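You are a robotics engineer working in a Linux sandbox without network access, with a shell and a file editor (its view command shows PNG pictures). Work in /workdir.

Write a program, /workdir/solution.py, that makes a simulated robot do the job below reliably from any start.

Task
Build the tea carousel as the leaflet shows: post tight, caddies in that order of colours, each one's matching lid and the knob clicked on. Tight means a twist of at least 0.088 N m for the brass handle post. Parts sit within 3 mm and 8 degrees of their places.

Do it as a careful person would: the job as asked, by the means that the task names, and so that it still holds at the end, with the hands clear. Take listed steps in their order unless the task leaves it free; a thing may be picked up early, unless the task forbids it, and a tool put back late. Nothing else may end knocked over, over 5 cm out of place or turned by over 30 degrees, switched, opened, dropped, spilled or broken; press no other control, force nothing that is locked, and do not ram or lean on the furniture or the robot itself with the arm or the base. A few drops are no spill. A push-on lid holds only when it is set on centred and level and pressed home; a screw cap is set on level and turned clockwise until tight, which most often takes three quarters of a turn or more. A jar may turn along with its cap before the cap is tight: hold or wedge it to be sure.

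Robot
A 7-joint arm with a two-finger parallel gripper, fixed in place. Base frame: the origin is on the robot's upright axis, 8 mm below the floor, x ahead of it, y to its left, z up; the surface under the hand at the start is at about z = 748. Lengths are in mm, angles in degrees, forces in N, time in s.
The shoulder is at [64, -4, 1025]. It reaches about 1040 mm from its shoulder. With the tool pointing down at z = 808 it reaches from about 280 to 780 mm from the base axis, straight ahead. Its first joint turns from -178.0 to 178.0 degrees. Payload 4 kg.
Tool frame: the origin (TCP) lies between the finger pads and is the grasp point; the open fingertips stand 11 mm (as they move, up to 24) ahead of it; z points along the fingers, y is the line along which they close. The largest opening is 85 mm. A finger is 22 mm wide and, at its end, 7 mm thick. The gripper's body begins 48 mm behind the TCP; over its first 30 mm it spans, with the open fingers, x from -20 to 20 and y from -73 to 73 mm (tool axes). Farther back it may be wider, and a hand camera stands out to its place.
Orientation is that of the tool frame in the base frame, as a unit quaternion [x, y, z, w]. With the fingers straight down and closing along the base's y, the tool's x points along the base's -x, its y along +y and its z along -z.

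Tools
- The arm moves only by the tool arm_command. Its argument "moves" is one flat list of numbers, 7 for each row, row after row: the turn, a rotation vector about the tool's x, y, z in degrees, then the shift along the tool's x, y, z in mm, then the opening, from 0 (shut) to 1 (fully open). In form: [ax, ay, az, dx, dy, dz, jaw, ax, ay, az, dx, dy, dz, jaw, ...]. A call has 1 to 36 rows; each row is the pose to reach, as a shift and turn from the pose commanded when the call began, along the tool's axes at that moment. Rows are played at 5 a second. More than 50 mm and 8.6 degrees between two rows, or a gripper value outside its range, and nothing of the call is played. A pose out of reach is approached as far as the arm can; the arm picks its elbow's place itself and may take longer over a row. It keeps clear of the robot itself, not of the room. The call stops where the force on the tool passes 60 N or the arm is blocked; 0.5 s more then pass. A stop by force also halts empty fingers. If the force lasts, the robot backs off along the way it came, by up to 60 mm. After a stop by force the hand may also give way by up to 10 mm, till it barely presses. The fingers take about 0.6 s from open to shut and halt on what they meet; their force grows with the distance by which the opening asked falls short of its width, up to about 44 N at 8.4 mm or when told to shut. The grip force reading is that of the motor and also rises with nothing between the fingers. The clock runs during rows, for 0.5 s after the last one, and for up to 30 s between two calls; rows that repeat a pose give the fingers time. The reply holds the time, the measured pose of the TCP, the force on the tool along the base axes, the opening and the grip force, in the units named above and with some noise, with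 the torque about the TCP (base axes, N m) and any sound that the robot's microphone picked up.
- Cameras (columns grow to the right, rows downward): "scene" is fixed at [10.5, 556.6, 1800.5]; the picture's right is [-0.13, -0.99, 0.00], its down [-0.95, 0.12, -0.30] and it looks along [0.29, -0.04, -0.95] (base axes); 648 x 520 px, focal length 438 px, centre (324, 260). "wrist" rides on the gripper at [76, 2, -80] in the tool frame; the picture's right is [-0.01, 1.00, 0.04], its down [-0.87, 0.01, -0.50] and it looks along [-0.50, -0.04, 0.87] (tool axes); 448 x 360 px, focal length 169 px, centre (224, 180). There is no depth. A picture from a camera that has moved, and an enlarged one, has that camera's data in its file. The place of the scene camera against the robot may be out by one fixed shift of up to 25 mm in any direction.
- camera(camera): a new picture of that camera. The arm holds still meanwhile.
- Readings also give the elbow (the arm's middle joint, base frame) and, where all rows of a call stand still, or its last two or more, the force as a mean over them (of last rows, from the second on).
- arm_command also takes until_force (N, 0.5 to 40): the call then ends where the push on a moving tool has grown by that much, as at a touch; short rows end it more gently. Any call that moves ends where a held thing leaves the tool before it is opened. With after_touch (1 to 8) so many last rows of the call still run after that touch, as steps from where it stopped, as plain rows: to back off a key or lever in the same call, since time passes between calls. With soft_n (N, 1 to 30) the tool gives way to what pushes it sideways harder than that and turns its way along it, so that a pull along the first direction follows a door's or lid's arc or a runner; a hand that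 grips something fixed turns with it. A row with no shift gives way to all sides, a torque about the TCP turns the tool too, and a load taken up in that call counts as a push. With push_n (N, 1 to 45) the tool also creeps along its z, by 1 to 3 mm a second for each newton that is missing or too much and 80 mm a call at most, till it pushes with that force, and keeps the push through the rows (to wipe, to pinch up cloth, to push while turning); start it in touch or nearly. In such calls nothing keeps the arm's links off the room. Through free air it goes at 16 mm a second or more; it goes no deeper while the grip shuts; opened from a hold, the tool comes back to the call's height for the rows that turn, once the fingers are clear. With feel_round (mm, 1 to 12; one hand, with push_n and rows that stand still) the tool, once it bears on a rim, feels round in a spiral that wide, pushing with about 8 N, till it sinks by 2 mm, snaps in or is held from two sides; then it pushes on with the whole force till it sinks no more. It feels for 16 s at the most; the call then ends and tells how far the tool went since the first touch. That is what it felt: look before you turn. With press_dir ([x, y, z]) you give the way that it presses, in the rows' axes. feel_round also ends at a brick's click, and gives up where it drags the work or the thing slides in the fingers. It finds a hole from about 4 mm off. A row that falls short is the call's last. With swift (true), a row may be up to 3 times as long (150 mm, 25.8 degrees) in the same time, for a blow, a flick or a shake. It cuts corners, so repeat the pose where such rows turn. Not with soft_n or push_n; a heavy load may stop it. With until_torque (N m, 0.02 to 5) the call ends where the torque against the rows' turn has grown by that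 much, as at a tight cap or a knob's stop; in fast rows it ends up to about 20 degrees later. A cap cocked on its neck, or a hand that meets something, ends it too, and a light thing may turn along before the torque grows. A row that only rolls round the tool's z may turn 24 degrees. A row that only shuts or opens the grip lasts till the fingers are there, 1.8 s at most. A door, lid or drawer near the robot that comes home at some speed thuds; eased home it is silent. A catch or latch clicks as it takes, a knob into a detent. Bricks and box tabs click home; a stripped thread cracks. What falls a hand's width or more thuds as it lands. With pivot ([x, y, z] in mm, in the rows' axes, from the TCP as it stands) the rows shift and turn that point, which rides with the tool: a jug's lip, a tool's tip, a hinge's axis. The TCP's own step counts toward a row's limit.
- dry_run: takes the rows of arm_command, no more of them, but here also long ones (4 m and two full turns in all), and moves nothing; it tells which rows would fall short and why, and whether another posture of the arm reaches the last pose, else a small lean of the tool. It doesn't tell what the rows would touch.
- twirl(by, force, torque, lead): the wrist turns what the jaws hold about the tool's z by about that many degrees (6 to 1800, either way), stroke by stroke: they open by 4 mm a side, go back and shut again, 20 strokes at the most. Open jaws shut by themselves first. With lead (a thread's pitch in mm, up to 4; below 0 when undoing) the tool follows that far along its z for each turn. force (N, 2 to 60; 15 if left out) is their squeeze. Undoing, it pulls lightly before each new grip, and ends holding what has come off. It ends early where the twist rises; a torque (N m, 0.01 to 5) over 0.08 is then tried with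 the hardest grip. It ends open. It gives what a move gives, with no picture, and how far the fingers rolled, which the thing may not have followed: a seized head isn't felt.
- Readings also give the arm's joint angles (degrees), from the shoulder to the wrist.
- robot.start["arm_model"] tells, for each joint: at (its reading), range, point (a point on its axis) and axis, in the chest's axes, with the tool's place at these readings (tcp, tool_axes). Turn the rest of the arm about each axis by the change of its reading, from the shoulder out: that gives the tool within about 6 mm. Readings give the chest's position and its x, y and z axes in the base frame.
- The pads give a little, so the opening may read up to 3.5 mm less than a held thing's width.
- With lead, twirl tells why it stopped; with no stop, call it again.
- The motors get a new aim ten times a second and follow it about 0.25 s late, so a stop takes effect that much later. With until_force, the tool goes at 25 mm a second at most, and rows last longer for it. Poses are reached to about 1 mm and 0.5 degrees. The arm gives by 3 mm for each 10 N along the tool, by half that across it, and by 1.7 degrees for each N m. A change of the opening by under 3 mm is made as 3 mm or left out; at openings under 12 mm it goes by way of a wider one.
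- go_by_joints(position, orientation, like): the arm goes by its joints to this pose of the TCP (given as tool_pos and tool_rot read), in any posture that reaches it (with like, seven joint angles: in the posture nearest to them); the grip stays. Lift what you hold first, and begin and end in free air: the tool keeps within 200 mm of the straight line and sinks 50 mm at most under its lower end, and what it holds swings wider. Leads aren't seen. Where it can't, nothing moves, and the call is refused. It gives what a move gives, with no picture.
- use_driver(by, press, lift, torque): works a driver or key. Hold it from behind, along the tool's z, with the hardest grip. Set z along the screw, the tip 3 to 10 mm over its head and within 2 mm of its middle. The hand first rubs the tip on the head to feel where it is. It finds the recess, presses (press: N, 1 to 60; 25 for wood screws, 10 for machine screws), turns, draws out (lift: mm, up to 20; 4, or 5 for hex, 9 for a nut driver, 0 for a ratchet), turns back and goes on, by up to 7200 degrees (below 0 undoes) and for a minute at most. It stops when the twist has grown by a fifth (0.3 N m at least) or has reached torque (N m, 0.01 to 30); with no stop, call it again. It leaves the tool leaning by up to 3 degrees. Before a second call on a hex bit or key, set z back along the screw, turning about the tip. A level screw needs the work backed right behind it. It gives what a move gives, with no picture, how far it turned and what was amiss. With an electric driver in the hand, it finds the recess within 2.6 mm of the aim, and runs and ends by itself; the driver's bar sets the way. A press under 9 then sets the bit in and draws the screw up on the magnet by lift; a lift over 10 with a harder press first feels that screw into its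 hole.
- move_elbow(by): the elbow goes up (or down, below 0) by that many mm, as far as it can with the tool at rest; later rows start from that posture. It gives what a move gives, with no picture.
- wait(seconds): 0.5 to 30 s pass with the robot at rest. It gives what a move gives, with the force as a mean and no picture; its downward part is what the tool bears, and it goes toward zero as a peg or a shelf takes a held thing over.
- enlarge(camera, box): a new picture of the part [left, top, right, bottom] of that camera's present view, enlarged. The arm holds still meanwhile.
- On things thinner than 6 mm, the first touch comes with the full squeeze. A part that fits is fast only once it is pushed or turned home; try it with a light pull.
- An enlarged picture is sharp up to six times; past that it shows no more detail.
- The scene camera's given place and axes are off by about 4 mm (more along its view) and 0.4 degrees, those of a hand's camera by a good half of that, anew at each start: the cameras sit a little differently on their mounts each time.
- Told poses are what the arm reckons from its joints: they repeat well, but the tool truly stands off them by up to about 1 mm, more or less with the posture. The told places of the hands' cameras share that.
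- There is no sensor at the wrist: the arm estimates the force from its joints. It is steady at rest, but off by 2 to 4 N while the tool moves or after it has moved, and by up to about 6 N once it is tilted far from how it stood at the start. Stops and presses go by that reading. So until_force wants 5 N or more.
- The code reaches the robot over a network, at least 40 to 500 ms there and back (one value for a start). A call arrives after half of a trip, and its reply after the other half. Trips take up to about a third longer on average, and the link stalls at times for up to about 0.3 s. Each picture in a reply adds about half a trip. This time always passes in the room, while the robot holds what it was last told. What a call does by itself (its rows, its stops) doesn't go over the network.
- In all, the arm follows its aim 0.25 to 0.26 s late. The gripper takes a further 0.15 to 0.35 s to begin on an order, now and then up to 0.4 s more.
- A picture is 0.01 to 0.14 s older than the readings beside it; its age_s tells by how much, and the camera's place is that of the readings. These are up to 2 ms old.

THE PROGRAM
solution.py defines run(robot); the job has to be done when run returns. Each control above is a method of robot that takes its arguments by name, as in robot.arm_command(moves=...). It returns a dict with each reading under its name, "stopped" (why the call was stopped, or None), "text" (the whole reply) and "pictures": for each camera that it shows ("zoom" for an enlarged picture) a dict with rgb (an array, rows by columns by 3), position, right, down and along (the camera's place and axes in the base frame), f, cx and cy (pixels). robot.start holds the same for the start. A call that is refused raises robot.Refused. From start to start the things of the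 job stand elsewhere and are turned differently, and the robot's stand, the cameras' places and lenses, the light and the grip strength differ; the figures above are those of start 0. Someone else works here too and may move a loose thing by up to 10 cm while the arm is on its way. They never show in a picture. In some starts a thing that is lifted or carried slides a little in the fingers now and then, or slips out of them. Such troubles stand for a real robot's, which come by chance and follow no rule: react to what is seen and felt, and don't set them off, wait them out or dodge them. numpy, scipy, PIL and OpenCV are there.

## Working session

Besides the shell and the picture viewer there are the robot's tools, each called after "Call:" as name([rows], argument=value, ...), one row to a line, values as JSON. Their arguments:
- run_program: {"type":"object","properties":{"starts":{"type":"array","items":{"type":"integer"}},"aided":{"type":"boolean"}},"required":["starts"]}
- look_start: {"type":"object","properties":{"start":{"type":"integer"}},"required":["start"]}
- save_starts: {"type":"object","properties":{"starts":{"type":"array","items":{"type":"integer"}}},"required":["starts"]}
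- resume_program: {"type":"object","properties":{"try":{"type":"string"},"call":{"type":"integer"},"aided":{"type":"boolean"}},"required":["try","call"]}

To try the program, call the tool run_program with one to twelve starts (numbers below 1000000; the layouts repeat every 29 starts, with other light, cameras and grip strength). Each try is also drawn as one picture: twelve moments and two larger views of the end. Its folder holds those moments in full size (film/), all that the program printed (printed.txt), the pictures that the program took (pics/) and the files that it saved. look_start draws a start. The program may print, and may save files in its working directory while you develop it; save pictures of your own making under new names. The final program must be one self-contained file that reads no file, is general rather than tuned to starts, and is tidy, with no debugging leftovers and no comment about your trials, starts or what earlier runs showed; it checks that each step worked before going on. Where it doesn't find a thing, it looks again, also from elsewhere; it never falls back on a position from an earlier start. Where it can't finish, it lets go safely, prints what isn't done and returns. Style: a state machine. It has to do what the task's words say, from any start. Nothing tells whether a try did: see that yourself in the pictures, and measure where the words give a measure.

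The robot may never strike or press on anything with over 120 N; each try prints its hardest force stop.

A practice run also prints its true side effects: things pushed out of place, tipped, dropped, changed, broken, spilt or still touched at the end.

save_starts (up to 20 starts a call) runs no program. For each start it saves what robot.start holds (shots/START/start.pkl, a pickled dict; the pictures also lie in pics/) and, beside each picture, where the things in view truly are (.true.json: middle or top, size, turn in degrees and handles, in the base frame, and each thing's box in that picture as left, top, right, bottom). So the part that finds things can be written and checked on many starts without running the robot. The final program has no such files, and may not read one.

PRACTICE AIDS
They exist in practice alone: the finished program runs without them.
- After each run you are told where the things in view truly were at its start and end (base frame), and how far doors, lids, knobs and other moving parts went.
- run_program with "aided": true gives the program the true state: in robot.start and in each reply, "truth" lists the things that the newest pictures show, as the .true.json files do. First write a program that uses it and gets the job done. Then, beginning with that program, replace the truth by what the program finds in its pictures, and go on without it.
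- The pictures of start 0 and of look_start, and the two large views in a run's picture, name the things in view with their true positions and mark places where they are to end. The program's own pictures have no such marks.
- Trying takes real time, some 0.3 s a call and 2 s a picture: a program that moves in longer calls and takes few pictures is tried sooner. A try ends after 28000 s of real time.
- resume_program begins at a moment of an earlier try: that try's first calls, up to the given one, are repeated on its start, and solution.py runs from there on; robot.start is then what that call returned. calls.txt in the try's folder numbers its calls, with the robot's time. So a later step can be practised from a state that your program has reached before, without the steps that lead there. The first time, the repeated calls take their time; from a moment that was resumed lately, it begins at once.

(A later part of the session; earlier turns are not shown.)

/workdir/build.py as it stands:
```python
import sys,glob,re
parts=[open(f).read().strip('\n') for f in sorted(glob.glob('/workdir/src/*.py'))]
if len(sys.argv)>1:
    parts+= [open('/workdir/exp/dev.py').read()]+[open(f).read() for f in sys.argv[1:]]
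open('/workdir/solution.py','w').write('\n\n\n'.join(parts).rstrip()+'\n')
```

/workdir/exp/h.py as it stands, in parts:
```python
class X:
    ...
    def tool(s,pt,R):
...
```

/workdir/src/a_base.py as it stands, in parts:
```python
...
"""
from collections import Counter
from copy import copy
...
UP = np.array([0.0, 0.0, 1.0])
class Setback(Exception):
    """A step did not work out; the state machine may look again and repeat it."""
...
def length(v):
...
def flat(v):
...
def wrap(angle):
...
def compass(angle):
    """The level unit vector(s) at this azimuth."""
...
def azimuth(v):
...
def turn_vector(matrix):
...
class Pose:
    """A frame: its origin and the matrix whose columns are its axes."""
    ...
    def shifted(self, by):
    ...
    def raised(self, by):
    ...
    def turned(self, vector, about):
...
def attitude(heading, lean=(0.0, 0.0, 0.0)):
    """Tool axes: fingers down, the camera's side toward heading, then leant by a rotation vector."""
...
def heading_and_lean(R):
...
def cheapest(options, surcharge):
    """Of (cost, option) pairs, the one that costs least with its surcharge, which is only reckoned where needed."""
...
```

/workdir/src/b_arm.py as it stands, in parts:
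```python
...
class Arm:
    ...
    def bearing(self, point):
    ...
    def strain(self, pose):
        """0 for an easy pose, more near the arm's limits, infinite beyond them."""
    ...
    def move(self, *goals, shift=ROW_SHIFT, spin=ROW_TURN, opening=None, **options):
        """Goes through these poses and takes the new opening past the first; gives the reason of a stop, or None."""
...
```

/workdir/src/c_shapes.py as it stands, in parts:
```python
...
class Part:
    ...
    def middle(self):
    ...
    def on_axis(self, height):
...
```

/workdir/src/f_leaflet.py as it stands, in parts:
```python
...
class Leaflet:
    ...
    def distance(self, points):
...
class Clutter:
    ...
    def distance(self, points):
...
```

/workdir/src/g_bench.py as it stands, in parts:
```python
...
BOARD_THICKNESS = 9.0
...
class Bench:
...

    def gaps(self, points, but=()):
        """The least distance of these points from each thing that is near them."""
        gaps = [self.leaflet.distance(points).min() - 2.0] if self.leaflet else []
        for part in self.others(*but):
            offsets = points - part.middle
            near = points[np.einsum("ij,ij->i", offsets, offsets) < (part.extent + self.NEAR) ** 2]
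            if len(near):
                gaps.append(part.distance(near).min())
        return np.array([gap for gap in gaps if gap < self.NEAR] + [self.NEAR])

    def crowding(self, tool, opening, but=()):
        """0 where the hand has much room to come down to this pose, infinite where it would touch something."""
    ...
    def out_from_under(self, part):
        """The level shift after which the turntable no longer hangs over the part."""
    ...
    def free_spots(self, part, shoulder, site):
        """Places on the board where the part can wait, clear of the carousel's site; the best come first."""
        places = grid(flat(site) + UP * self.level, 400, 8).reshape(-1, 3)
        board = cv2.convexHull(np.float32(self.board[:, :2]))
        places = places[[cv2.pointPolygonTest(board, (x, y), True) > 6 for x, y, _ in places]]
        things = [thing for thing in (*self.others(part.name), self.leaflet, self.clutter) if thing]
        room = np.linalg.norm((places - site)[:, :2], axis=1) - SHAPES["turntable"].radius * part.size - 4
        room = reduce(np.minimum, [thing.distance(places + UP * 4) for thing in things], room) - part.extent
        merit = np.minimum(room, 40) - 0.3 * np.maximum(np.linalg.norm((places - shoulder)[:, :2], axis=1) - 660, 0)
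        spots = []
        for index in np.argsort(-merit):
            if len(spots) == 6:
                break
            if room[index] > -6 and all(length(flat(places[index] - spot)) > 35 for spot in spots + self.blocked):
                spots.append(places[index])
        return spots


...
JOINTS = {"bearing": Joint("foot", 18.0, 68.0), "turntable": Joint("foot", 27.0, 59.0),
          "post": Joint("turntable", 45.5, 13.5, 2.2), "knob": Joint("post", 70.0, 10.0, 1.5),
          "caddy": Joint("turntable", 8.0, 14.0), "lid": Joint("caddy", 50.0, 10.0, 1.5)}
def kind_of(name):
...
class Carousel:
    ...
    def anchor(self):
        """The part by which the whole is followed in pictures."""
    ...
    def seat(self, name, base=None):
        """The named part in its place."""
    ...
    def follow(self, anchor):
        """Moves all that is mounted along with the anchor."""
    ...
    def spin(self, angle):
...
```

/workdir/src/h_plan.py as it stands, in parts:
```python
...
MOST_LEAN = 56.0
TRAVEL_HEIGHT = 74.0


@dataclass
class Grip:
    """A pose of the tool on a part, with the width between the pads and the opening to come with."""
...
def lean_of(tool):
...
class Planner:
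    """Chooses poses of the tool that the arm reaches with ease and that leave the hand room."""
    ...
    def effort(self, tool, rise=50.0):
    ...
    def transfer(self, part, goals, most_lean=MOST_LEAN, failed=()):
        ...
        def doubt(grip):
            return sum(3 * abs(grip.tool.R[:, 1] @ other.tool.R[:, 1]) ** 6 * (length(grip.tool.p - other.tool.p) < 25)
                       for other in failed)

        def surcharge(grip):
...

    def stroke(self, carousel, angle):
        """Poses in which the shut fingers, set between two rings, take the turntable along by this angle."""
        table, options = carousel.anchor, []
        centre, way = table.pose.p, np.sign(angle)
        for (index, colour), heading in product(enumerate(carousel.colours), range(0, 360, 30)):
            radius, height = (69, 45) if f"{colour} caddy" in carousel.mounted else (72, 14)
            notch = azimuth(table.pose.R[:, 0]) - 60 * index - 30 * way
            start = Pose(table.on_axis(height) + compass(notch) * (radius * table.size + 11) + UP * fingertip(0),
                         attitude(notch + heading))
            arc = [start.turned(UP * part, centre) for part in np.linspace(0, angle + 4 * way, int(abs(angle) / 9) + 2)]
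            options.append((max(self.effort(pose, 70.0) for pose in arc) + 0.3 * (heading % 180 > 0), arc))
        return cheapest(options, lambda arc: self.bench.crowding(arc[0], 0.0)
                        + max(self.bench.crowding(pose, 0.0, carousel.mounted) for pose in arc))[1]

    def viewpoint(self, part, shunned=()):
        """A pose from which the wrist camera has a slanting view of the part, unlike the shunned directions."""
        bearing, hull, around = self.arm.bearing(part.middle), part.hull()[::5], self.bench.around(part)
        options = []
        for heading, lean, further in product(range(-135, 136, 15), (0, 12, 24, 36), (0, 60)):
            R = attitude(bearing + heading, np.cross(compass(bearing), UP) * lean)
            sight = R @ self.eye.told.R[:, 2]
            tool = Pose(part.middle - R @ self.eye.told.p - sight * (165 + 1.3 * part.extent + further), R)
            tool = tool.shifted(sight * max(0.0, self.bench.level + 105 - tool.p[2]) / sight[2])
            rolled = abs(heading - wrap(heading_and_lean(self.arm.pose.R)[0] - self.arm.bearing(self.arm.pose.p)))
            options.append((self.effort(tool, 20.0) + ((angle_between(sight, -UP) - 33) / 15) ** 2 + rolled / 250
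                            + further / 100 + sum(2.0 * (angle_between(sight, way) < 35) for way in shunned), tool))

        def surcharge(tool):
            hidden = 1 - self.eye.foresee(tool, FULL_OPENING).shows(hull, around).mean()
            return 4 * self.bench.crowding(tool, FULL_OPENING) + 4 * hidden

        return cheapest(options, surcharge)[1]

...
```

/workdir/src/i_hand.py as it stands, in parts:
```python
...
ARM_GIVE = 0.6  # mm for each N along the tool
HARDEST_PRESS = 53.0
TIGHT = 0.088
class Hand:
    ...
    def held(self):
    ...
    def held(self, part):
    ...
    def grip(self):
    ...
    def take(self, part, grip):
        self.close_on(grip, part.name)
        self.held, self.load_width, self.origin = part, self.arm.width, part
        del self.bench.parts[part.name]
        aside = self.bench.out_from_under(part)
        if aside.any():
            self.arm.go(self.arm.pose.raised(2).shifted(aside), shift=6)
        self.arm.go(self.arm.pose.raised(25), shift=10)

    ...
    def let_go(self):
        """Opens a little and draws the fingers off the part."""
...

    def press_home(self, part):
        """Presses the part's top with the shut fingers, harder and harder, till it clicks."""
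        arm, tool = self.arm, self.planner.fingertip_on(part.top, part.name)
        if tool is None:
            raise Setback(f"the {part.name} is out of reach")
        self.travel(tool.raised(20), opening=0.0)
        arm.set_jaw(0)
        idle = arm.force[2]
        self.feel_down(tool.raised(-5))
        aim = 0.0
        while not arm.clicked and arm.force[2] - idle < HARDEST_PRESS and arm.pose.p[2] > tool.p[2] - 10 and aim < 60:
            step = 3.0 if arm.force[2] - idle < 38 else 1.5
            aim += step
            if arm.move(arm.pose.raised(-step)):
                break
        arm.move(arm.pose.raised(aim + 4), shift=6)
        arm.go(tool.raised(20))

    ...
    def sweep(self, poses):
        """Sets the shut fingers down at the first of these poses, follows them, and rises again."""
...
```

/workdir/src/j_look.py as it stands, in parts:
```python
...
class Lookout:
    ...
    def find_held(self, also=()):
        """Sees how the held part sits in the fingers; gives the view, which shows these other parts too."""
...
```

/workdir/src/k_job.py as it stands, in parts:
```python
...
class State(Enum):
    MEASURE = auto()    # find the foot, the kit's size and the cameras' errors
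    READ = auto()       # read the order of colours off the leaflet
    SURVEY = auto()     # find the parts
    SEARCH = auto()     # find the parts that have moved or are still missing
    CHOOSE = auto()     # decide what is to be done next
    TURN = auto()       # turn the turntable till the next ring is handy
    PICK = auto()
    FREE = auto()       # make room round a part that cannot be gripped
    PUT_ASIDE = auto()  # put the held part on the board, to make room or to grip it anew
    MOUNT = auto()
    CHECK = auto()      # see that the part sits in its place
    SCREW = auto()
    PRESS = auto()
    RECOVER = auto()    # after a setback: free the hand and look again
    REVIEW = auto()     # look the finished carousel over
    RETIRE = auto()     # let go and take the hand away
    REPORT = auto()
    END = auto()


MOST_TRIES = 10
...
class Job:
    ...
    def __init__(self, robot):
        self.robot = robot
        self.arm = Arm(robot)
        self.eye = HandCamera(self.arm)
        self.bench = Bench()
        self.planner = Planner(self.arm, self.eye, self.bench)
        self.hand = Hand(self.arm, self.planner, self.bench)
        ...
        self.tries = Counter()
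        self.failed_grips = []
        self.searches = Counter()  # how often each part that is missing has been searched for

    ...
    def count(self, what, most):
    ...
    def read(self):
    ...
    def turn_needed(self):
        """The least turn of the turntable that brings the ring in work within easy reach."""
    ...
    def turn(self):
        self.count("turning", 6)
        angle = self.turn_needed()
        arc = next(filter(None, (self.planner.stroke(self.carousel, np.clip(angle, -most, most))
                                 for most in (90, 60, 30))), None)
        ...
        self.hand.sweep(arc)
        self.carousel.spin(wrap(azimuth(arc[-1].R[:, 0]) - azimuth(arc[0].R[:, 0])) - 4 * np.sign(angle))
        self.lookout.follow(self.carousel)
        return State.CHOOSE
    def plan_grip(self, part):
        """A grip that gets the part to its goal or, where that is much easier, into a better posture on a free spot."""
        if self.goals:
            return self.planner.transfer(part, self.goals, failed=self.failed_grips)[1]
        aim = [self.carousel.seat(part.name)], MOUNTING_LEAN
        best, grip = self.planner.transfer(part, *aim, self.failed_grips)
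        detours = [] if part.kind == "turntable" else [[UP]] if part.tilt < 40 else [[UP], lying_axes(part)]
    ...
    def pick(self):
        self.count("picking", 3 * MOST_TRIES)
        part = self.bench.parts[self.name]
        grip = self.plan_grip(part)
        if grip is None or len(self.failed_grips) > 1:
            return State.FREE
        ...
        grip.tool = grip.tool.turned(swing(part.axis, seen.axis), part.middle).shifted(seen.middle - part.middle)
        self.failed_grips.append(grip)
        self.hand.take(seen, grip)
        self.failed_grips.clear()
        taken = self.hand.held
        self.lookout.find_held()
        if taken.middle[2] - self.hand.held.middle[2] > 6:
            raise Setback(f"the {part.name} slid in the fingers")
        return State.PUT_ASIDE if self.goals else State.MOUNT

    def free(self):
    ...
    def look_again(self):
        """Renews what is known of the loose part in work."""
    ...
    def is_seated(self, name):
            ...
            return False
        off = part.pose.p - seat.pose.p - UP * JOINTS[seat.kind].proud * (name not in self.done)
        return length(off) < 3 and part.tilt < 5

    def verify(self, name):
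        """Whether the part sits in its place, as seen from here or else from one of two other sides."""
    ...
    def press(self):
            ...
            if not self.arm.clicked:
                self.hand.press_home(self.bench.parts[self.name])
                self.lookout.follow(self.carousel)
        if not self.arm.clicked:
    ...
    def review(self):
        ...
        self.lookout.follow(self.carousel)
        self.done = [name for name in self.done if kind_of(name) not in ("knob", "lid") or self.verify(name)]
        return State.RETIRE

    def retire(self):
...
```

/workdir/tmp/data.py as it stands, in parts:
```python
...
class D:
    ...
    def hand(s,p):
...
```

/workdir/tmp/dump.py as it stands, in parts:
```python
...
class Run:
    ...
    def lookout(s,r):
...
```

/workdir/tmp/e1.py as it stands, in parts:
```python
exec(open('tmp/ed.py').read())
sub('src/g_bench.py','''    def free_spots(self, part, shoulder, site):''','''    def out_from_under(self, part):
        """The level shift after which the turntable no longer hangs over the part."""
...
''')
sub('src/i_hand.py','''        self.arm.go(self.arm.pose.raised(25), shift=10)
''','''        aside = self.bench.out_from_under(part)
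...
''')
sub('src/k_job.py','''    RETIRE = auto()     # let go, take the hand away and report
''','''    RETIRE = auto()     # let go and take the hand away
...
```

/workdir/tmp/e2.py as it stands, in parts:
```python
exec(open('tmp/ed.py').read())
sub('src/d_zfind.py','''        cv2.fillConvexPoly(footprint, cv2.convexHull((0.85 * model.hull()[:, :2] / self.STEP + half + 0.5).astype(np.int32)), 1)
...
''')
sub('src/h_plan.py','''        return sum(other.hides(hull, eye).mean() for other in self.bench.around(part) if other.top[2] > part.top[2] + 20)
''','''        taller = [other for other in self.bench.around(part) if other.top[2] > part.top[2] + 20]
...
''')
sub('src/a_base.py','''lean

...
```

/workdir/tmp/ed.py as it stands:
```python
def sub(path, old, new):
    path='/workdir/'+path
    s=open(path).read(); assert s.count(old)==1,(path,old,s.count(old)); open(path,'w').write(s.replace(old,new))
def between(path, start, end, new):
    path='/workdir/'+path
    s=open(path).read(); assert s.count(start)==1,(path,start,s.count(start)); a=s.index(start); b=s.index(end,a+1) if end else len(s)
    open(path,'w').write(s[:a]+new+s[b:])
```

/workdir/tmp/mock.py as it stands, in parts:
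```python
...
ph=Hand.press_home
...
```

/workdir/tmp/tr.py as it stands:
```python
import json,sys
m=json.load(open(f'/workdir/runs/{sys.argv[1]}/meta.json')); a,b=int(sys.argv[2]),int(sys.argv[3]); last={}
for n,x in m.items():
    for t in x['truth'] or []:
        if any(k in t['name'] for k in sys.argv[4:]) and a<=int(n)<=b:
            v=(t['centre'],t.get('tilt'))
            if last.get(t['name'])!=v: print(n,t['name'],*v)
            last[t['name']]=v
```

```bash
cd /workdir && cat > tmp/e3.py <<'EOF'
exec(open('tmp/ed.py').read())
# 1 tolerance
sub('src/k_job.py','''        off = part.pose.p - seat.pose.p - UP * JOINTS[seat.kind].proud * (name not in self.done)
        return length(off) < 3 and part.tilt < 5
''','''        proud = JOINTS[seat.kind].proud * (name not in self.done)
        off = part.pose.p - seat.pose.p - UP * proud
        return length(flat(off)) < 3 and abs(off[2]) < 3 + proud and part.tilt < 5
''')
# 2 pull
sub('src/i_hand.py','''        del self.bench.parts[part.name]
        aside = self.bench.out_from_under(part)
''','''        del self.bench.parts[part.name]

    def lift(self):
        aside = self.bench.out_from_under(self.held)
''')
sub('src/k_job.py','''        taken = self.hand.held
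        self.lookout.find_held()
        if taken.middle[2] - self.hand.held.middle[2] > 6:
            raise Setback(f"the {part.name} slid in the fingers")
        return State.PUT_ASIDE if self.goals else State.MOUNT
''','''        return State.PULL if part.kind == "foot" else State.LIFT

    def pull(self):
        self.arm.move(self.arm.pose.shifted(flat(self.site - self.hand.held.pose.p)).raised(1), shift=4)
        self.hand.let_go()
        self.look_again()
        return State.CHOOSE

    def lift(self):
        self.hand.lift()
        taken = self.hand.held
        self.lookout.find_held()
        if taken.middle[2] - self.hand.held.middle[2] > 6:
            raise Setback(f"the {self.name} slid in the fingers")
        return State.PUT_ASIDE if self.goals else State.MOUNT
''')
sub('src/k_job.py','''    PICK = auto()
''','''    PICK = auto()       # get hold of the part in work
    PULL = auto()       # slide a foot that stands too far off toward the robot
    LIFT = auto()       # lift the part and see how it sits in the fingers
''')
sub('src/k_job.py','''    MOUNT = auto()
''','''    MOUNT = auto()      # set the held part in its place
''')
sub('src/k_job.py','''    SCREW = auto()
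    PRESS = auto()
''','''    SCREW = auto()      # turn the post till it is tight
    PRESS = auto()      # press a lid or the knob till it clicks
''')
# 3 stroke
between('src/h_plan.py','''    def stroke(self, carousel, angle):''','''    def viewpoint(''','''    def stroke(self, carousel, angle):
        """Poses in which the shut fingers, set low between two rings, take the turntable along by this angle."""
        table, options = carousel.anchor, []
        centre, slack = table.pose.p, STROKE_SLACK * np.sign(angle)
        notches = azimuth(table.pose.R[:, 0]) + np.arange(30.0, 360.0, 60.0)
        for notch, heading, lean in product(notches, range(0, 360, 30), (0, 20, 28)):
            out = compass(notch)
            R = attitude(notch + heading, np.cross(UP, out) * lean)
            tips = Grip(Pose(np.zeros(3), R), 0.0).tips()
            start = Pose(table.on_axis(12) + out * (73 * table.size - np.min(tips @ out)) - UP * tips[:, 2].min(), R)
            arc = [start.turned(UP * part, centre) for part in np.linspace(0, angle + slack, int(abs(angle) / 9) + 2)]
            options.append((max(self.effort(pose, 70.0) for pose in arc) + 0.3 * (heading % 180 > 0), arc))

        def surcharge(arc):
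            in_touch = arc[0].turned(UP * slack, centre)
            return (max(self.bench.crowding(pose, 0.0, ["turntable"]) for pose in (arc[0], in_touch))
                    + max(self.bench.crowding(pose, 0.0, carousel.mounted) for pose in arc))

        return cheapest(options, surcharge)[1]

''')
sub('src/h_plan.py','''TRAVEL_HEIGHT = 74.0
''','''TRAVEL_HEIGHT = 74.0
STROKE_SLACK = 5.0  # how far the fingers go round between two rings before they meet one
''')
sub('src/k_job.py','''        self.carousel.spin(wrap(azimuth(arc[-1].R[:, 0]) - azimuth(arc[0].R[:, 0])) - 4 * np.sign(angle))
''','''        self.carousel.spin(turn_vector(arc[-1].R @ arc[0].R.T)[2] - STROKE_SLACK * np.sign(angle))
''')
# 4 board prior
sub('src/g_bench.py','''    def gaps(self, points, but=()):''','''    def inside_board(self, points):
        """How far these points lie within the stretch that is known to be the board; below 0 outside it."""
        outline = cv2.convexHull(np.float32(self.board[:, :2]))
        return np.array([cv2.pointPolygonTest(outline, (x, y), True) for x, y, _ in points])

    def gaps(self, points, but=()):''')
sub('src/g_bench.py','''        board = cv2.convexHull(np.float32(self.board[:, :2]))
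        places = places[[cv2.pointPolygonTest(board, (x, y), True) > 6 for x, y, _ in places]]
''','''        places = places[self.inside_board(places) > 6]
''')
sub('src/h_plan.py','''            return sum(3 * abs(grip.tool.R[:, 1] @ other.tool.R[:, 1]) ** 6 * (length(grip.tool.p - other.tool.p) < 25)
                       for other in failed)
''','''            """Whether a grip is like one that failed, or might set a finger on the edge of the board."""
            tips, closing = grip.tips(), grip.tool.R[:, 1]
            alike = sum(abs(closing @ old.tool.R[:, 1]) ** 6 for old in failed if length(grip.tool.p - old.tool.p) < 25)
            if tips[:, 2].min() > self.bench.level - BOARD_THICKNESS / 2:
                return 3 * alike
            return 3 * alike + np.ptp(self.bench.inside_board([part.middle + closing, part.middle - closing]))
''')
sub('src/k_job.py','''        if grip is None or len(self.failed_grips) > 1:''','''        if grip is None or len(self.failed_grips) >= 3 * (1 + self.tries[self.name, "making room"]):''')
sub('src/k_job.py','''        part = self.bench.parts[self.name]
        self.failed_grips.clear()
''','''        self.count("making room", MOST_TRIES)
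        part = self.bench.parts[self.name]
''')
# 5 settle
sub('src/k_job.py','''        self.done = [name for name in self.done if kind_of(name) not in ("knob", "lid") or self.verify(name)]
        return State.RETIRE
''','''        for name in self.done:
            if kind_of(name) in ("knob", "lid") and not self.verify(name):
                self.name = name
                return State.SETTLE
        return State.RETIRE

    def settle(self):
        self.count("settling", 3)
        self.hand.press_home(self.bench.parts[self.name], SETTLING_PRESS)
        self.lookout.follow(self.carousel)
        if not self.verify(self.name):
            self.done.remove(self.name)
        return State.REVIEW
''')
sub('src/k_job.py','''    RETIRE = auto() ''','''    SETTLE = auto()     # press down what has been left cocked
    RETIRE = auto() ''')
sub('src/k_job.py','self.hand.press_home(self.bench.parts[self.name])\n','self.hand.press_home(self.bench.parts[self.name], HARDEST_PRESS)\n')
sub('src/i_hand.py','HARDEST_PRESS = 53.0','SETTLING_PRESS, HARDEST_PRESS = 20.0, 53.0')
sub('src/i_hand.py','''    def press_home(self, part):
        """Presses the part's top with the shut fingers, harder and harder, till it clicks."""
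''','''    def press_home(self, part, most):
        """Presses the part's top with the shut fingers, harder and harder, till it clicks or bears this force."""
''')
sub('src/i_hand.py','''        idle = arm.force[2]
''','''        idle, arm.clicked = arm.force[2], False
''')
sub('src/i_hand.py','idle < HARDEST_PRESS and','idle < most and')
EOF
python3 tmp/e3.py; python3 build.py && python3 tmp/lint.py; sed -n 1,200p tmp/mock.py | cut -c1-220 | tail -45
```

```text
undefined run {'setback'}
2354 lines
Hand.feel_down=feel_down
Lookout.find_held=lambda s,also=():1
def slide_on(s,seat,joint): s.arm.move(s.tool_for(seat,s.arm.pose))
Hand.slide_on=slide_on
ph=Hand.press_home
def press_home(s,p): ph(s,p); s.arm.clicked=True
Hand.press_home=press_home
ti=Hand.tighten
Hand.tighten=lambda s,p:ti(s,p)+.3
Lookout.glance=lambda s,p,*a:p
Lookout.refit=lambda s,p,*a:p
HandCamera.picture=lambda s,*a:1
def follow(s,c): assert s.look_at(c.anchor,1); c.follow(c.anchor)
Lookout.follow=follow
def register(s,p):
    if not s.look_at(p,1): print('  !no viewpoint',p.name)
    s.bench.add(p); s.bench.note_board(p)
Lookout.register=register
Job.is_seated=lambda s,n:True
def tw(s): s.k=getattr(s,'k',0)+1; return s.k>4
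Job.turntable_went_along=tw
pg=Job.plan_grip; tr=Planner.transfer; ld=Planner.landing; costs=[]
def transfer(s,*a,**k): r=tr(s,*a,**k); costs.append(round(r[0],1)); return r
Planner.transfer=transfer
def plan_grip(s,p):
    costs.clear(); t=time.time(); g=pg(s,p); t=time.time()-t
    print(f"{p.colour[:3]}{p.kind[:3].upper()}{'' if p.tilt<4 else round(p.tilt)}",'/'.join(map(str,costs))+(f' l{lean_of(g.tool):.0f}' if g and lean_of(g.tool)>3 else '')+(f' {t:.0f}s' if t>6 else '')+(' aside' if s.goa
Job.plan_grip=plan_grip
tu=Job.turn
def turn_(s): print('T',s.turn_needed(),end=', '); return tu(s)
Job.turn=turn_
for i in map(int,sys.argv[1:]):
    T,foot,v,known=setup(i); r=Robot(i); J=r.job=Job(r); t0=time.time()
    def measure():
        L=J.lookout; L.scene=v; L.middle,L.size,J.bench.level=foot.pose.p,foot.size,foot.pose.p[2]; J.bench.add(foot); J.bench.note_board(foot)
        J.carousel=Carousel(J.bench,L.read_leaflet())
        for n,t in T.items():
            if n not in [k.name for k in known]: print('(added',n,end=') '); known.append(upright(kind_of(n),t['centre'],foot.size,n.rpartition(' ')[0]))
        for k in known[1:]:
            if k.tilt<8 and T.get(k.name,{'tilt':0})['tilt']<4: k=k.resting(UP,flat(k.middle)+UP*(foot.pose.p[2]-8.7*(k.lowest<foot.pose.p[2]-4.5)))
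            J.bench.add(k)
        for k in J.bench.others('foot'): L.register(k)
        J.bench.clutter=Clutter(v,L.middle-UP*9,[J.bench.leaflet,*J.bench.others()]); return State.CHOOSE
    J.measure=measure; J.search=lambda:State.RETIRE; Lookout.fit_carousel=None
    print('\n==',i,end=' '); J.run(); print('sim',round(r.t),'cpu',round(time.time()-t0),'bad',r.bad,r.bad and r.why is not None and r.why.round(),flush=True)
```

```bash
cd /workdir && cat > tmp/e4.py <<'EOF'
exec(open('tmp/ed.py').read())
s=open('src/k_job.py').read()
s=s.replace("self.failed_grips = []","self.failed_grips = defaultdict(list)")
s=s.replace("failed=self.failed_grips)","failed=failed)").replace("*aim, self.failed_grips)","*aim, failed)")
s=s.replace('''free spot."""
        if self.goals:''','''free spot."""
        failed = self.failed_grips[part.name]
        if self.goals:''')
s=s.replace('''        part = self.bench.parts[self.name]
        grip = self.plan_grip(part)
        if grip is None or len(self.failed_grips) >=''','''        part, failed = self.bench.parts[self.name], self.failed_grips[self.name]
        grip = self.plan_grip(part)
        if grip is None or len(failed) >=''')
s=s.replace("self.failed_grips.append(grip)","failed.append(grip)").replace("self.failed_grips.clear()","failed.clear()")
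open('src/k_job.py','w').write(s)
sub('src/a_base.py','import Counter','import Counter, defaultdict')
sub('tmp/mock.py','def press_home(s,p): ph(s,p)','def press_home(s,p,m): ph(s,p,m)')
sub('tmp/mock.py','Job.turn=turn_\n','''Job.turn=turn_
stk=Planner.stroke
def stroke(s,c,a):
    r=stk(s,c,a); print('(',r and (round(lean_of(r[0])),round(wrap(azimuth(r[0].p-c.anchor.pose.p)-s.arm.bearing(c.anchor.pose.p))),round(wrap(heading_and_lean(r[0].R)[0]-azimuth(r[0].p-c.anchor.pose.p))),round(max(s.arm.strain(p) for p in r),1),round(s.bench.crowding(r[0],0,['turntable']),1)),end=')'); return r
Planner.stroke=stroke
''')
EOF
python3 tmp/e4.py; grep -n "failed_grips" src/k_job.py; export OMP_NUM_THREADS=1; (timeout 560 python3 tmp/mock.py 15 1 4 7 0 > tmp/m13.txt 2>&1 &) ; timeout 560 python3 tmp/mock.py 3 2 5 8 12 2>&1 | sed 's/np.float64//g' | cut -c1-700; sleep 20; cat tmp/m13.txt | sed 's/np.float64//g' | cut -c1-700
```

```text
55:        self.failed_grips = defaultdict(list)
174:        failed = self.failed_grips[part.name]
196:        part, failed = self.bench.parts[self.name], self.failed_grips[self.name]

== 3 BEA 5.1/3.8/3.6 l15, TUR 3.4 l22, POS94 inf/4.2/1.0/1.1/4.2 l42 aside, POS 1.0, The post took a twist of 0.30 N m.
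KNO 2.0, greCAD55 inf/inf/1.8/3.7 l20 aside, greCAD90 inf/3.7/2.0 l52 aside, greCAD 2.0, T 30, ( (20, -147, 0, (0.0), 0.0))yelCAD 2.2, T 60, ( (0, -117, 150, (0.1), 0.6))redCAD 2.2, T 60, ( (20, -177, 150, (0.9), 1.5))blaCAD 2.2, T 60, ( (20, -177, 150, (0.9), 1.5))whiCAD 2.2, T 60, ( (20, -177, 150, (0.9), 1.5))bluCAD 4.0/1.1/4.0 9s, T 60, ( (20, -177, 150, (0.9), 1.5))greLID 3.9, T 60, ( (20, -177, 150, (0.9), 1.5))yelLID 4.2/1.8/4.0, T 60, ( (20, -177, -150, (0.9), 1.9))redLID 4.5/2.1/4.0 l8, T 60, ( (20, -177, -180, (0.9), 3.1))blaLID 4.2/1.7/4.0, T 60, ( (20, -177, -180, (0.9), 3.1))whiLID 4.6/2.1/4.0, T 60, ( (20, -177, -180, (0.9), 3.1))bluLID 6.3/2.1/5.8 l23, The carousel is built.
sim 1128 cpu 107 bad 0 0

== 2 BEA 4.4/3.1/3.6, TUR 2.8 l15, POS93 inf/8.6/1.4/1.9/4.5 l20 8s aside, POS95 inf/4.5/1.4/1.1/4.5 l43 6s aside, POS 1.4 l8, The post took a twist of 0.30 N m.
KNO 2.6 l7, greCAD 2.0, T 50, ( (20, -156, -180, (0.1), 0.2))yelCAD 2.2, T 60, ( (20, -166, 30, (0.5), 0.4))bluCAD 2.2, T 60, ( (20, -166, 30, (0.5), 1.4))blaCAD 2.2, T 60, ( (20, -166, 30, (0.5), 1.4))whiCAD 2.2, T 60, ( (20, -166, 30, (0.5), 1.4))redCAD 4.2/1.1/4.2 9s, T 60, ( (20, -166, 30, (0.5), 1.4))greLID 4.5/2.2/4.0, T 60, ( (20, -166, 30, (0.5), 1.4))yelLID 4.3/1.8/4.1, T 60, ( (20, -166, 30, (0.5), 1.7))bluLID 4.1/1.6/4.1, T 60, ( (28, -166, 150, (1.2), 2.0))blaLID 4.2/1.7/4.1, T 60, ( (28, -166, 150, (1.2), 2.0))whiLID 4.1/1.6/4.1, T 60, ( (28, -166, 150, (1.2), 2.0))redLID 6.1/1.8/5.9 l7, The carousel is built.
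sim 1066 cpu 107 bad 0 0

== 5 BEA 3.7, TUR 2.1 l8, POS96 inf/4.6/0.9/1.1/4.2 l43 6s aside, POS 0.9, The post took a twist of 0.30 N m.
KNO 2.1, redCAD 1.9, T 30, ( (20, -153, 0, (0.2), 0.0))yelCAD 2.1, T 60, ( (0, -123, 60, 0.0, 1.0))greCAD17 2.5 l17, T 60, ( (20, 117, -150, (0.8), 1.3))blaCAD 2.3, T 60, ( (20, 117, -150, (0.8), 1.3))whiCAD 2.1, T 60, ( (20, 177, -150, (0.8), 1.3))bluCAD 4.3/1.1/4.3 9s, T 60, ( (20, 177, -150, (0.8), 1.3))redLID 4.1/1.8/3.9, T 60, ( (20, 177, -150, (0.8), 1.3))yelLID 5.8/3.4/4.0 l7, T 60, ( (20, 177, -150, (0.8), 1.7))greLID 4.3/1.8/4.0, T 60, ( (20, 177, -180, (0.8), 3.1))blaLID11 4.9/2.4/4.0 l11, T 60, ( (20, 177, -180, (0.8), 3.1))whiLID 4.2/1.7/4.0, T 60, ( (20, 177, -180, (0.8), 3.1))bluLID 6.8/1.9/6.1 l22, The carousel is built.
sim 1036 cpu 98 bad 0 0

== 8 POS95 3.4 l18 aside, yelCAD 1.0 aside, BEA 3.8, TUR 2.6 l15, POS95 inf/4.2/0.9/1.1/4.2 l42 6s aside, POS 0.9, The post took a twist of 0.30 N m.
KNO 2.0, redCAD89 inf/inf/2.0/3.7 l16 aside, redCAD90 inf/3.7/2.0 l52 aside, redCAD 2.0, T 60, ( (0, 179, 60, 0.0, 0.5))yelCAD 2.1, T 60, ( (0, -121, 60, 0.0, 0.5))greCAD 3.1 l8, T 60, ( (0, -121, 30, 0.0, 2.1))blaCAD 2.1, T 60, ( (20, 179, 120, (1.0), 1.6))whiCAD89 inf/inf/2.4/3.7 l15 aside, whiCAD90 inf/3.7/2.1 l45 aside, whiCAD 2.1, T 60, ( (20, 179, 120, (1.0), 1.6))bluCAD 3.9 l7, T 60, ( (20, 179, 120, (1.0), 1.6))redLID 3.5, T 60, ( (20, 179, 120, (1.0), 1.6))yelLID 3.8, T 60, ( (20, 179, -180, (1.0), 2.4))greLID 3.9, T 60, ( (20, 119, -180, (1.0), 3.3))blaLID 3.7, T 60, ( (20, 119, -180, (1.0), 3.3))whiLID11 4.1/1.8/3.7 l11, T 60, ( (20, 119, 180, (1.0), 3.3))bluLID 5.3/1.5/5.3 l7, Th
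sim 1255 cpu 117 bad 0 0

== 12 POS94 1.4 l3 aside, BEA 3.6, TUR 1.9 l7, POS95 inf/4.7/0.9/1.1/4.1 l42 6s aside, POS 0.9, The post took a twist of 0.30 N m.
KNO 2.0, redCAD 2.0, yelCAD 2.1, T -40, ( (20, -98, 0, (0.2), 0.0))greCAD18 2.8 l3, blaCAD11 2.8 l4, T 50, ( (0, 162, -120, 0.0, 0.4))whiCAD 2.0, T 60, ( (20, -148, 150, (0.4), 0.4))bluCAD 3.8 l7, T 60, ( (28, -148, 30, (0.5), 0.9))redLID 3.6, T 60, ( (20, 92, 0, (0.8), 1.1))yelLID 4.1/1.9/3.8, T 60, ( (20, 92, 0, (0.8), 1.1))greLID 3.8, T 60, ( (20, 92, 0, (0.8), 1.1))blaLID 3.9, T 60, ( (28, 92, 30, (0.9), 1.2))whiLID 3.8, T 60, ( (28, -148, 150, (0.5), 1.2))bluLID 5.4/1.9/5.3 l8, The carousel is built.
sim 1048 cpu 94 bad 0 0

== 15 POS95 1.1 aside, redCAD 1.0 aside, FOO 1.6 l8 aside, BEA 4.5/2.8/4.5 l8, TUR 3.3 l23, POS95 inf/4.1/1.2/1.1/4.1 l43 6s aside, POS 1.2, The post took a twist of 0.30 N m.
KNO 2.3 l7, redCAD 1.8, T 50, ( (20, -154, 0, 0.0, 0.0))yelCAD 1.8, T 60, ( (20, -164, 30, (0.4), 0.3))bluCAD 1.8, T 60, ( (20, -164, 120, (0.3), 1.3))blaCAD5 1.8 l5, T 60, ( (20, -164, 120, (0.3), 1.3))whiCAD 3.0 l8, T 60, ( (20, -164, 120, (0.3), 1.3))greCAD21 3.8 l7, T 60, ( (20, -164, 120, (0.3), 1.3))redLID 3.3, T 60, ( (20, -164, 120, (0.3), 1.3))yelLID 3.5, T 60, ( (28, -164, 60, (1.0), 1.0))bluLID 3.5, T 60, ( (28, -164, 150, (1.0), 2.1))blaLID17 5.0/2.8/3.5 l3, T 60, ( (28, -164, 150, (1.0), 2.1))whiLID 4.0/2.0/3.5 l8, T 60, ( (28, -164, 150, (1.0), 2.1))greLID 6.9/3.8/4.9 l22, The carousel is built.
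sim 1162 cpu 86 bad 0 0

== 1 greCAD 1.0 aside, BEA 4.3/2.1/4.3 l8, TUR 1.9 l8, POS88 inf/5.8/0.9/1.1/4.4 l36 aside, POS 0.9, The post took a twist of 0.30 N m.
KNO 2.0, greCAD 1.8, yelCAD 2.0, redCAD 1.8, blaCAD 1.8, whiCAD15 2.9, T -40, ( (20, 132, 30, 0.0, 0.4))bluCAD 3.7 l8, greLID 3.9, yelLID 4.2/2.1/3.5, redLID 3.7, blaLID 3.7, T -60, ( (28, 152, -60, (0.6), 0.8))whiLID 3.8, bluLID 7.2/4.3/5.1 l8 aside, bluLID 5.1/1.5/5.1 l8, The carousel is built.
sim 891 cpu 86 bad 0 0

== 4 (added red lid) blaCAD 1.3 aside, BEA 4.3/3.0/3.6 l7, TUR 2.5 l15, POS103 inf/4.9/1.0/1.2/7.2 l50 7s aside, POS 1.0, The post took a twist of 0.30 N m.
KNO 2.4, redCAD 2.0, T 80, ( (0, 174, 120, 0.0, 0.4))yelCAD 2.0, T 60, ( (20, -166, 30, (0.5), 0.4))greCAD19 2.9 l19, T 60, ( (20, -166, 120, (0.5), 1.5))blaCAD 2.0, T 60, ( (20, -166, 120, (0.5), 1.5))whiCAD 2.0, T 60, ( (20, -166, 120, (0.5), 1.5))bluCAD 3.8 l7, T 60, ( (20, -166, 120, (0.5), 1.5))redLID 3.4, T 60, ( (20, -166, 120, (0.5), 1.5))yelLID 4.0/2.0/3.7 l8, T 60, ( (20, -166, -180, (0.5), 2.4))greLID 3.9, T 60, ( (20, -166, -180, (0.5), 3.3))blaLID 4.0, T 60, ( (20, -166, -180, (0.5), 3.3))whiLID 3.8, T 60, ( (20, -166, -180, (0.5), 3.3))bluLID 6.0/2.5/5.2 l7, The carousel is built.
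sim 1114 cpu 88 bad 0 0

== 7 greCAD 1.1 aside, BEA15 4.8/3.5/3.5 l7, TUR 1.5, POS95 inf/inf/1.2/4.1 aside, POS95 inf/4.1/0.9/1.1/4.1 l42 aside, POS 0.9, The post took a twist of 0.30 N m.
KNO 2.0, greCAD 2.1, yelCAD 2.3, redCAD89 inf/inf/1.4/3.6 l8 aside, redCAD90 inf/3.6/2.1 l52 aside, redCAD 2.1, blaCAD 2.1, whiCAD 2.1, T -40, ( (20, 129, 30, 0.0, 0.4))bluCAD 3.9, greLID 3.9, yelLID 3.9, redLID 4.2/2.0/3.8 l8, blaLID18 5.6/3.5/3.8 l5, T -60, ( (28, 149, -30, (0.5), 0.9))whiLID20 4.8/2.7/3.8 l6, bluLID 5.4/1.5/5.4 l7, The carousel is built.
sim 993 cpu 96 bad 0 0

== 0 (added red caddy) BEA 3.6, TUR 2.1 l8, POS91 inf/inf/1.1/4.2 aside, POS95 inf/4.2/0.9/1.1/4.2 l43 aside, POS 0.9, The post took a twist of 0.30 N m.
KNO 2.4, greCAD 2.0, T 40, ( (20, -152, 0, 0.0, 0.0))yelCAD 2.1, T 60, ( (20, -172, -150, (0.6), 0.4))redCAD 2.4 l8, T 60, ( (20, -172, -150, (0.6), 1.4))blaCAD 2.1, T 60, ( (20, -172, 150, (0.6), 1.4))whiCAD 2.1, T 60, ( (20, -172, 150, (0.6), 1.4))bluCAD 4.2/1.0/4.2 10s, T 60, ( (20, -172, 150, (0.6), 1.4))greLID 5.6/3.3/3.9 l8, T 60, ( (20, -172, 150, (0.6), 1.4))yelLID 4.2/1.7/4.1, T 60, ( (20, -172, -150, (0.6), 1.8))redLID 4.1/1.6/4.1, T 60, ( (20, -172, -180, (0.6), 3.1))blaLID 4.1/1.6/4.1, T 60, ( (20, -172, -180, (0.6), 3.1))whiLID 4.4/1.9/4.1, T 60, ( (20, -172, -180, (0.6), 3.1))bluLID 6.1/2.1/5.9 l15, The carousel is built.
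sim 1069 cpu 104 bad 0 0
```

```bash
cd /workdir && cat > tmp/e5.py <<'EOF'
exec(open('tmp/ed.py').read())
between('src/h_plan.py','''    def stroke(self, carousel, angle):''','''    def viewpoint(''','''    def stroke(self, table, angle):
        """Poses in which the shut fingers, set low between two rings, take the turntable along by this angle."""
        centre, way, options = table.pose.p, UP * np.sign(angle), []
        notches = azimuth(table.pose.R[:, 0]) + np.arange(30.0, 360.0, 60.0)
        for notch, heading, lean in product(notches, range(0, 360, 30), (0, 20, 28)):
            out = compass(notch)
            R = attitude(notch + heading, np.cross(UP, out) * lean)
            tips = Grip(Pose(np.zeros(3), R), 0.0).tips()
            start = Pose(table.on_axis(11) + out * (77 * table.size - np.min(tips @ out)) - UP * tips[:, 2].min(), R)
            slack = next((gone for gone in range(20)
                          if table.distance(centre + (start.p + tips - centre) @ turn(way * gone).T).min() < 0.5), 20)
            arc = [start.turned(way * gone, centre) for gone in (0, *np.linspace(slack, slack + abs(angle), 8))]
            options.append((max(self.effort(pose, 70.0) for pose in arc) + 0.3 * (heading % 180 > 0), arc))
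        return cheapest(options, lambda arc: sum(self.bench.crowding(pose, 0.0, [table.name]) for pose in arc[:2])
                        + max(self.bench.crowding(pose, 0.0, self.bench.mounted) for pose in arc))[1]

''')
sub('src/h_plan.py','''STROKE_SLACK = 5.0  # how far the fingers go round between two rings before they meet one
''','')
between('src/k_job.py','''        angle = self.turn_needed()
''','''    def plan_grip(''','''        needed = self.turn_needed()
        for angle in (np.clip(needed, -most, most) for most in (90, 60, 30)):
            arc = self.planner.stroke(self.carousel.anchor, angle)
            if arc:
                self.hand.sweep(arc)
                self.carousel.spin(angle)
                self.lookout.follow(self.carousel)
                return State.CHOOSE
        raise Setback("the turntable cannot be turned")

''')
s=open('tmp/mock.py').read().replace('c.anchor.pose.p','c.pose.p').replace("crowding(r[0],0,['turntable']),1)","crowding(r[1],0,['turntable']),1),round(turn_vector(r[1].R@r[0].R.T)[2])"); open('tmp/mock.py','w').write(s)
EOF
python3 tmp/e5.py; export OMP_NUM_THREADS=1; (timeout 560 python3 tmp/mock.py 15 4 > tmp/m13.txt 2>&1 &) ; timeout 560 python3 tmp/mock.py 3 8 2>&1 | sed 's/np.float64//g' | grep -o "T -\?[0-9]*, ( ([^a-z]*)\|Setback.*\|built\|Error.*" | tr '\n' ' '; sleep 5; cat tmp/m13.txt | sed 's/np.float64//g' |  grep -o "T -\?[0-9]*, ( ([^a-z]*)\|Setback.*\|built" | tr '\n' ' '
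```

```text
T 30, ( (20, -147, 0, (0.0), 0.0, 7)) T 60, ( (20, -177, -150, (1.0), 0.0, 12)) T 60, ( (0, -117, 30, (0.5), 0.7, 12)) T 60, ( (20, -177, -180, (1.0), 1.7, 7)) T 60, ( (20, -177, -180, (1.0), 1.7, 7)) T 60, ( (20, -177, -180, (1.0), 1.7, 7)) T 60, ( (20, -177, -180, (1.0), 1.7, 7)) T 60, ( (20, -177, -180, (1.0), 2.0, 7)) T 60, ( (20, -177, -180, (1.0), 3.0, 7)) T 60, ( (20, -177, -180, (1.0), 3.0, 7)) T 60, ( (20, -177, -180, (1.0), 3.0, 7)) built T 60, ( (0, 179, 60, 0.0, 0.3, 17)) T 60, ( (0, -121, 120, 0.0, 0.3, 8)) T 60, ( (0, -121, 30, 0.0, 0.5, 12)) T 60, ( (20, 179, 120, (1.0), 1.6, 8)) T 60, ( (20, 179, 120, (1.0), 1.6, 8)) T 60, ( (20, 179, 120, (1.0), 1.6, 8)) T 60, ( (20, 179, 120, (1.0), 1.6, 8)) T 60, ( (20, 179, -180, (1.0), 2.2, 8)) T 60, ( (20, 119, -180, (1.0), 3.1, 8)) T 60, ( (20, 119, -180, (1.0), 3.1, 8)) T 60, ( (20, 119, -180, (1.0), 3.1, 8)) built T 50, ( (20, -154, 0, (0.0), 0.0, 8)) T 60, ( (20, -164, 30, (0.4), 0.0, 12)) T 60, ( (20, -164, -180, (0.4), 1.7, 8)) T 60, ( (20, -164, -180, (0.4), 1.7, 8)) T 60, ( (20, -164, -180, (0.4), 1.7, 8)) T 60, ( (20, -164, -180, (0.4), 1.7, 8)) T 60, ( (20, -164, -180, (0.4), 1.7, 8)) T 60, ( (28, -164, 0, (1.0), 1.5, 8)) T 60, ( (28, -164, 0, (1.0), 2.2, 8)) T 60, ( (28, -164, 0, (1.0), 2.2, 8)) T 60, ( (28, -164, 0, (1.0), 2.2, 8)) built T 80, ( (0, 174, 120, 0.0, 0.3, 9)) T 60, ( (0, -166, -150, 0.0, 0.6, 12)) T 60, ( (20, -166, -180, (0.6), 2.0, 8)) T 60, ( (20, -166, -180, (0.6), 2.0, 8)) T 60, ( (20, -166, -180, (0.6), 2.0, 8)) T 60, ( (20, -166, -180, (0.6), 2.0, 8)) T 60, ( (20, -166, -180, (0.6), 2.0, 8)) T 60, ( (20, -166, -180, (0.6), 2.2, 8)) T 60, ( (20, -166, -180, (0.6), 3.0, 8)) T 60, ( (20, -166, -180, (0.6), 3.0, 8)) T 60, ( (20, -166, -180, (0.6), 3.0, 8)) built 
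```

```bash
cd /workdir && cat > exp/toend.py <<'EOF'

def DEV_STOP(J,st): return sum(v for k,v in J.tries.items() if isinstance(k,str))>=7
EOF
python3 tmp/mkres.py 021_start32 599 exp/toend.py
```

```text
white lid
```

Call:
resume_program(try="021_start32", call=599, aided=true)

```text
start 32: the program ran to its end; ended at 1898 s after 147 calls; force stops 0; side effects: none; picture: runs/022_start32/film.png
truly, at the start (base frame, mm): marble carousel foot middle [265.0, 613.0, 781.0], turned -44.0 degrees; steel bearing middle [-38.0, 764.0, 744.0], turned -101.0 degrees; wooden turntable middle [153.0, 792.0, 761.0], turned -61.0 degrees; red tea caddy middle [556.0, 461.0, 769.0], turned -148.0 degrees; yellow tea caddy middle [354.0, 413.0, 769.0], turned -157.0 degrees; green tea caddy middle [452.0, 654.0, 758.0], turned -69.0 degrees; blue tea caddy middle [504.0, 507.0, 769.0], turned 161.0 degrees; white tea caddy middle [394.0, 207.0, 760.0], turned 119.0 degrees; black tea caddy middle [439.0, 461.0, 769.0], turned -50.0 degrees; brass handle post middle [94.0, 600.0, 751.0], turned 158.0 degrees; wooden knob middle [388.0, 544.0, 755.0], turned 84.0 degrees; red caddy lid middle [292.0, 475.0, 747.0], turned -143.0 degrees; yellow caddy lid middle [147.0, 517.0, 747.0], turned -31.0 degrees; green caddy lid middle [537.0, 315.0, 739.0], turned 69.0 degrees; blue caddy lid middle [364.0, 258.0, 747.0], turned -165.0 degrees; white caddy lid middle [439.0, 261.0, 739.0], turned -39.0 degrees
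truly, at the end (base frame, mm): wooden turntable middle [269.0, 615.0, 788.0], turned 38.0 degrees; yellow tea caddy middle [316.0, 652.0, 803.0], turned 73.0 degrees; green tea caddy middle [261.0, 674.0, 803.0], turned 60.0 degrees; blue tea caddy middle [214.0, 637.0, 803.0], turned -164.0 degrees; white tea caddy middle [222.0, 579.0, 803.0], turned -180.0 degrees; black tea caddy middle [277.0, 556.0, 803.0], turned -166.0 degrees; brass handle post middle [268.0, 616.0, 848.0], turned -143.0 degrees; wooden knob middle [268.0, 616.0, 892.0], turned 124.0 degrees; red caddy lid middle [324.0, 592.0, 830.0], turned 135.0 degrees; yellow caddy lid middle [316.0, 652.0, 830.0], turned -23.0 degrees; green caddy lid middle [261.0, 674.0, 830.0], turned 122.0 degrees; blue caddy lid middle [214.0, 637.0, 830.0], turned 54.0 degrees; white caddy lid middle [222.0, 579.0, 830.0], turned 15.0 degrees; black caddy lid middle [277.0, 556.0, 830.0], turned 164.0 degrees; tea carousel board middle [261.0, 601.0, 736.0], turned -50.0 degrees; tea carousel leaflet middle [513.0, 775.0, 864.0], turned -51.0 degrees
['green', 'yellow', 'red', 'black', 'white', 'blue'] [10.0032868  21.97321914 -4.35611561]
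Setback in PICK (white lid): the fingers met something beside the white lid
Setback in PICK (white lid): the fingers met something beside the white lid
The carousel is built.
```

```bash
cd /workdir; ls runs | tail -3; tmp/say 022_start32 | grep -v "CHOOSE\|^id\|caddy \[" | cut -c1-120 | tail -62
```

```text
021_start40
021_start44
022_start32
follow 21 turntable [269.4,615.5,766.2] t0.0 q0.42 e348 d [0.9,0.9,0.5] spin 56.6 |[0.4,-0.5,-0.7] t0
TURN white lid n 21 t 1620.9 real 92
follow 28 turntable [269.3,615.2,766.1] t0.0 q0.46 e450 d [-0.0,-0.4,-0.1] spin 2.3 |[0.3,-0.8,-0.9] t0
PICK white lid n 28 t 1645.6 real 148
plan 4.1 (((0.0),1),0,57)
plan 1.7 (((0.0),1),0,57)
plan 4.1 (((0.0),1),0,57)
refit 30 white lid [438.3,261.2,731.5] t0.2 q0.71 e168 d [-0.3,0.4,0.2] |[-0.7,0.2,-0.1] t0
SETBACK PICK white lid the fingers met something beside the white lid
RECOVER white lid n 34 t 1667.1 real 185
follow 42 turntable [268.1,616.4,766.0] t0.0 q0.48 e462 d [-1.3,1.3,-0.1] spin -0.2 |[-0.9,0.4,-0.9] t0
SEARCH white lid n 44 t 1682.2 real 208
PICK white lid n 57 t 1701.8 real 225
plan 5.8 (((0.0),1),0,57)
plan 3.4 (((0.0),1),0,57)
plan 4.0 (((0.0),1),0,57)
refit 59 white lid [438.0,260.9,731.6] t0.2 q0.71 e168 d [-0.4,-0.3,-0.3] |[-0.9,-0.1,0.1] t0
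SETBACK PICK white lid the fingers met something beside the white lid
RECOVER white lid n 61 t 1716.9 real 244
follow 68 turntable [269.1,614.8,765.9] t0.0 q0.45 e433 d [1.1,-1.6,-0.0] spin 0.1 |[0.1,-1.2,-1.0] t0
SEARCH white lid n 70 t 1731.9 real 271
PICK white lid n 82 t 1748.6 real 285
plan 6.0 (((0.0),1),0,57)
plan 3.5 (((0.0),1),0,57)
plan 4.0 (((0.0),1),0,57)
refit 84 white lid [438.9,260.0,731.5] t0.1 q0.68 e158 d [0.9,-0.8,-0.2] |[-0.0,-1.0,-0.0] t0
LIFT white lid n 87 t 1765.1 real 298
refit 89 white lid [438.1,259.9,756.8] t0.4 q0.65 e120 d [-0.9,-0.6,0.1] |[0.1,-0.1,0.3] t0
MOUNT white lid n 89 t 1767.0 real 301
refit 91 white lid [209.9,604.0,848.4] t0.1 q0.63 e115 d [-0.3,0.1,0.5] |[-0.1,-1.0,0.9] t0
CHECK white lid n 98 t 1785.8 real 326
follow 100 turntable [269.4,614.6,766.1] t0.0 q0.45 e424 d [0.3,-0.2,0.1] spin -0.1 |[0.4,-1.4,-0.9] t0
refit 101 white lid [211.2,604.2,824.7] t0.3 q0.48 e83 d [0.2,0.1,3.1] |[0.2,-0.8,1.1] t0
PRESS white lid n 101 t 1789.0 real 332
follow 109 turntable [269.5,615.0,766.3] t0.0 q0.48 e456 d [0.1,0.4,0.2] spin -0.5 |[0.5,-1.0,-0.7] t0
TURN blue lid n 109 t 1807.5 real 354
follow 116 turntable [269.3,614.8,765.8] t0.0 q0.48 e466 d [-0.1,-0.2,-0.4] spin -1.1 |[0.3,-0.2,-1.1] t0
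PICK blue lid n 116 t 1831.3 real 396
plan 5.8 (((-7.5),2),8,57)
plan 1.9 (((0.0),1),0,57)
plan 5.8 (((-7.5),2),8,57)
refit 119 blue lid [363.5,258.8,739.3] t0.3 q0.62 e136 d [0.5,1.1,1.2] |[-0.5,0.9,-0.2] t0
LIFT blue lid n 121 t 1853.2 real 411
refit 123 blue lid [364.8,259.2,764.6] t0.7 q0.62 e115 d [1.5,0.4,0.7] |[-0.3,0.3,0.0] t0
MOUNT blue lid n 123 t 1855.2 real 414
refit 126 blue lid [213.4,636.9,848.9] t0.4 q0.57 e98 d [-0.2,0.1,0.7] |[0.3,-1.1,0.3] t1
CHECK blue lid n 131 t 1876.5 real 438
follow 133 turntable [269.5,614.5,766.0] t0.0 q0.48 e462 d [0.2,-0.3,0.2] spin -0.6 |[0.5,-0.5,-0.9] t0
refit 134 blue lid [214.5,636.8,823.7] t0.7 q0.53 e102 d [0.1,0.1,2.1] |[0.6,-0.3,1.1] t0
PRESS blue lid n 134 t 1879.9 real 444
REVIEW None n 134 t 1879.9 real 444
follow 136 turntable [269.5,614.2,765.8] t0.0 q0.48 e463 d [0.0,-0.3,-0.2] spin 0.0 |[0.5,-0.8,-1.1] t0
refit 137 knob [269.0,614.8,876.8] t0.0 q0.57 e95 d [-0.5,0.6,0.3] |[1.0,-1.2,-0.4] t0
refit 138 green lid [261.7,673.2,822.2] t0.3 q0.55 e110 d [0.5,0.2,0.8] |[0.7,-0.7,-0.4] t0
refit 139 yellow lid [316.5,650.5,822.6] t0.3 q0.60 e131 d [0.3,-0.3,1.2] |[0.5,-1.4,0.0] t0
refit 140 red lid [325.0,591.4,821.8] t0.3 q0.60 e61 d [0.4,-0.6,0.4] |[1.0,-0.6,-0.8] t0
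refit 141 black lid [277.8,554.9,821.3] t0.1 q0.54 e107 d [0.0,-0.5,-0.1] |[0.8,-1.1,-1.3] t0
refit 142 white lid [222.3,578.6,823.1] t0.3 q0.54 e109 d [-0.5,1.0,1.7] |[0.3,-0.4,0.5] t0
refit 143 blue lid [214.5,636.6,823.5] t0.7 q0.52 e99 d [0.1,0.2,2.1] |[0.6,-0.5,0.9] t0
RETIRE carousel n 143 t 1885.2 real 454
REPORT carousel n 147 t 1897.9 real 457
END real 457
```

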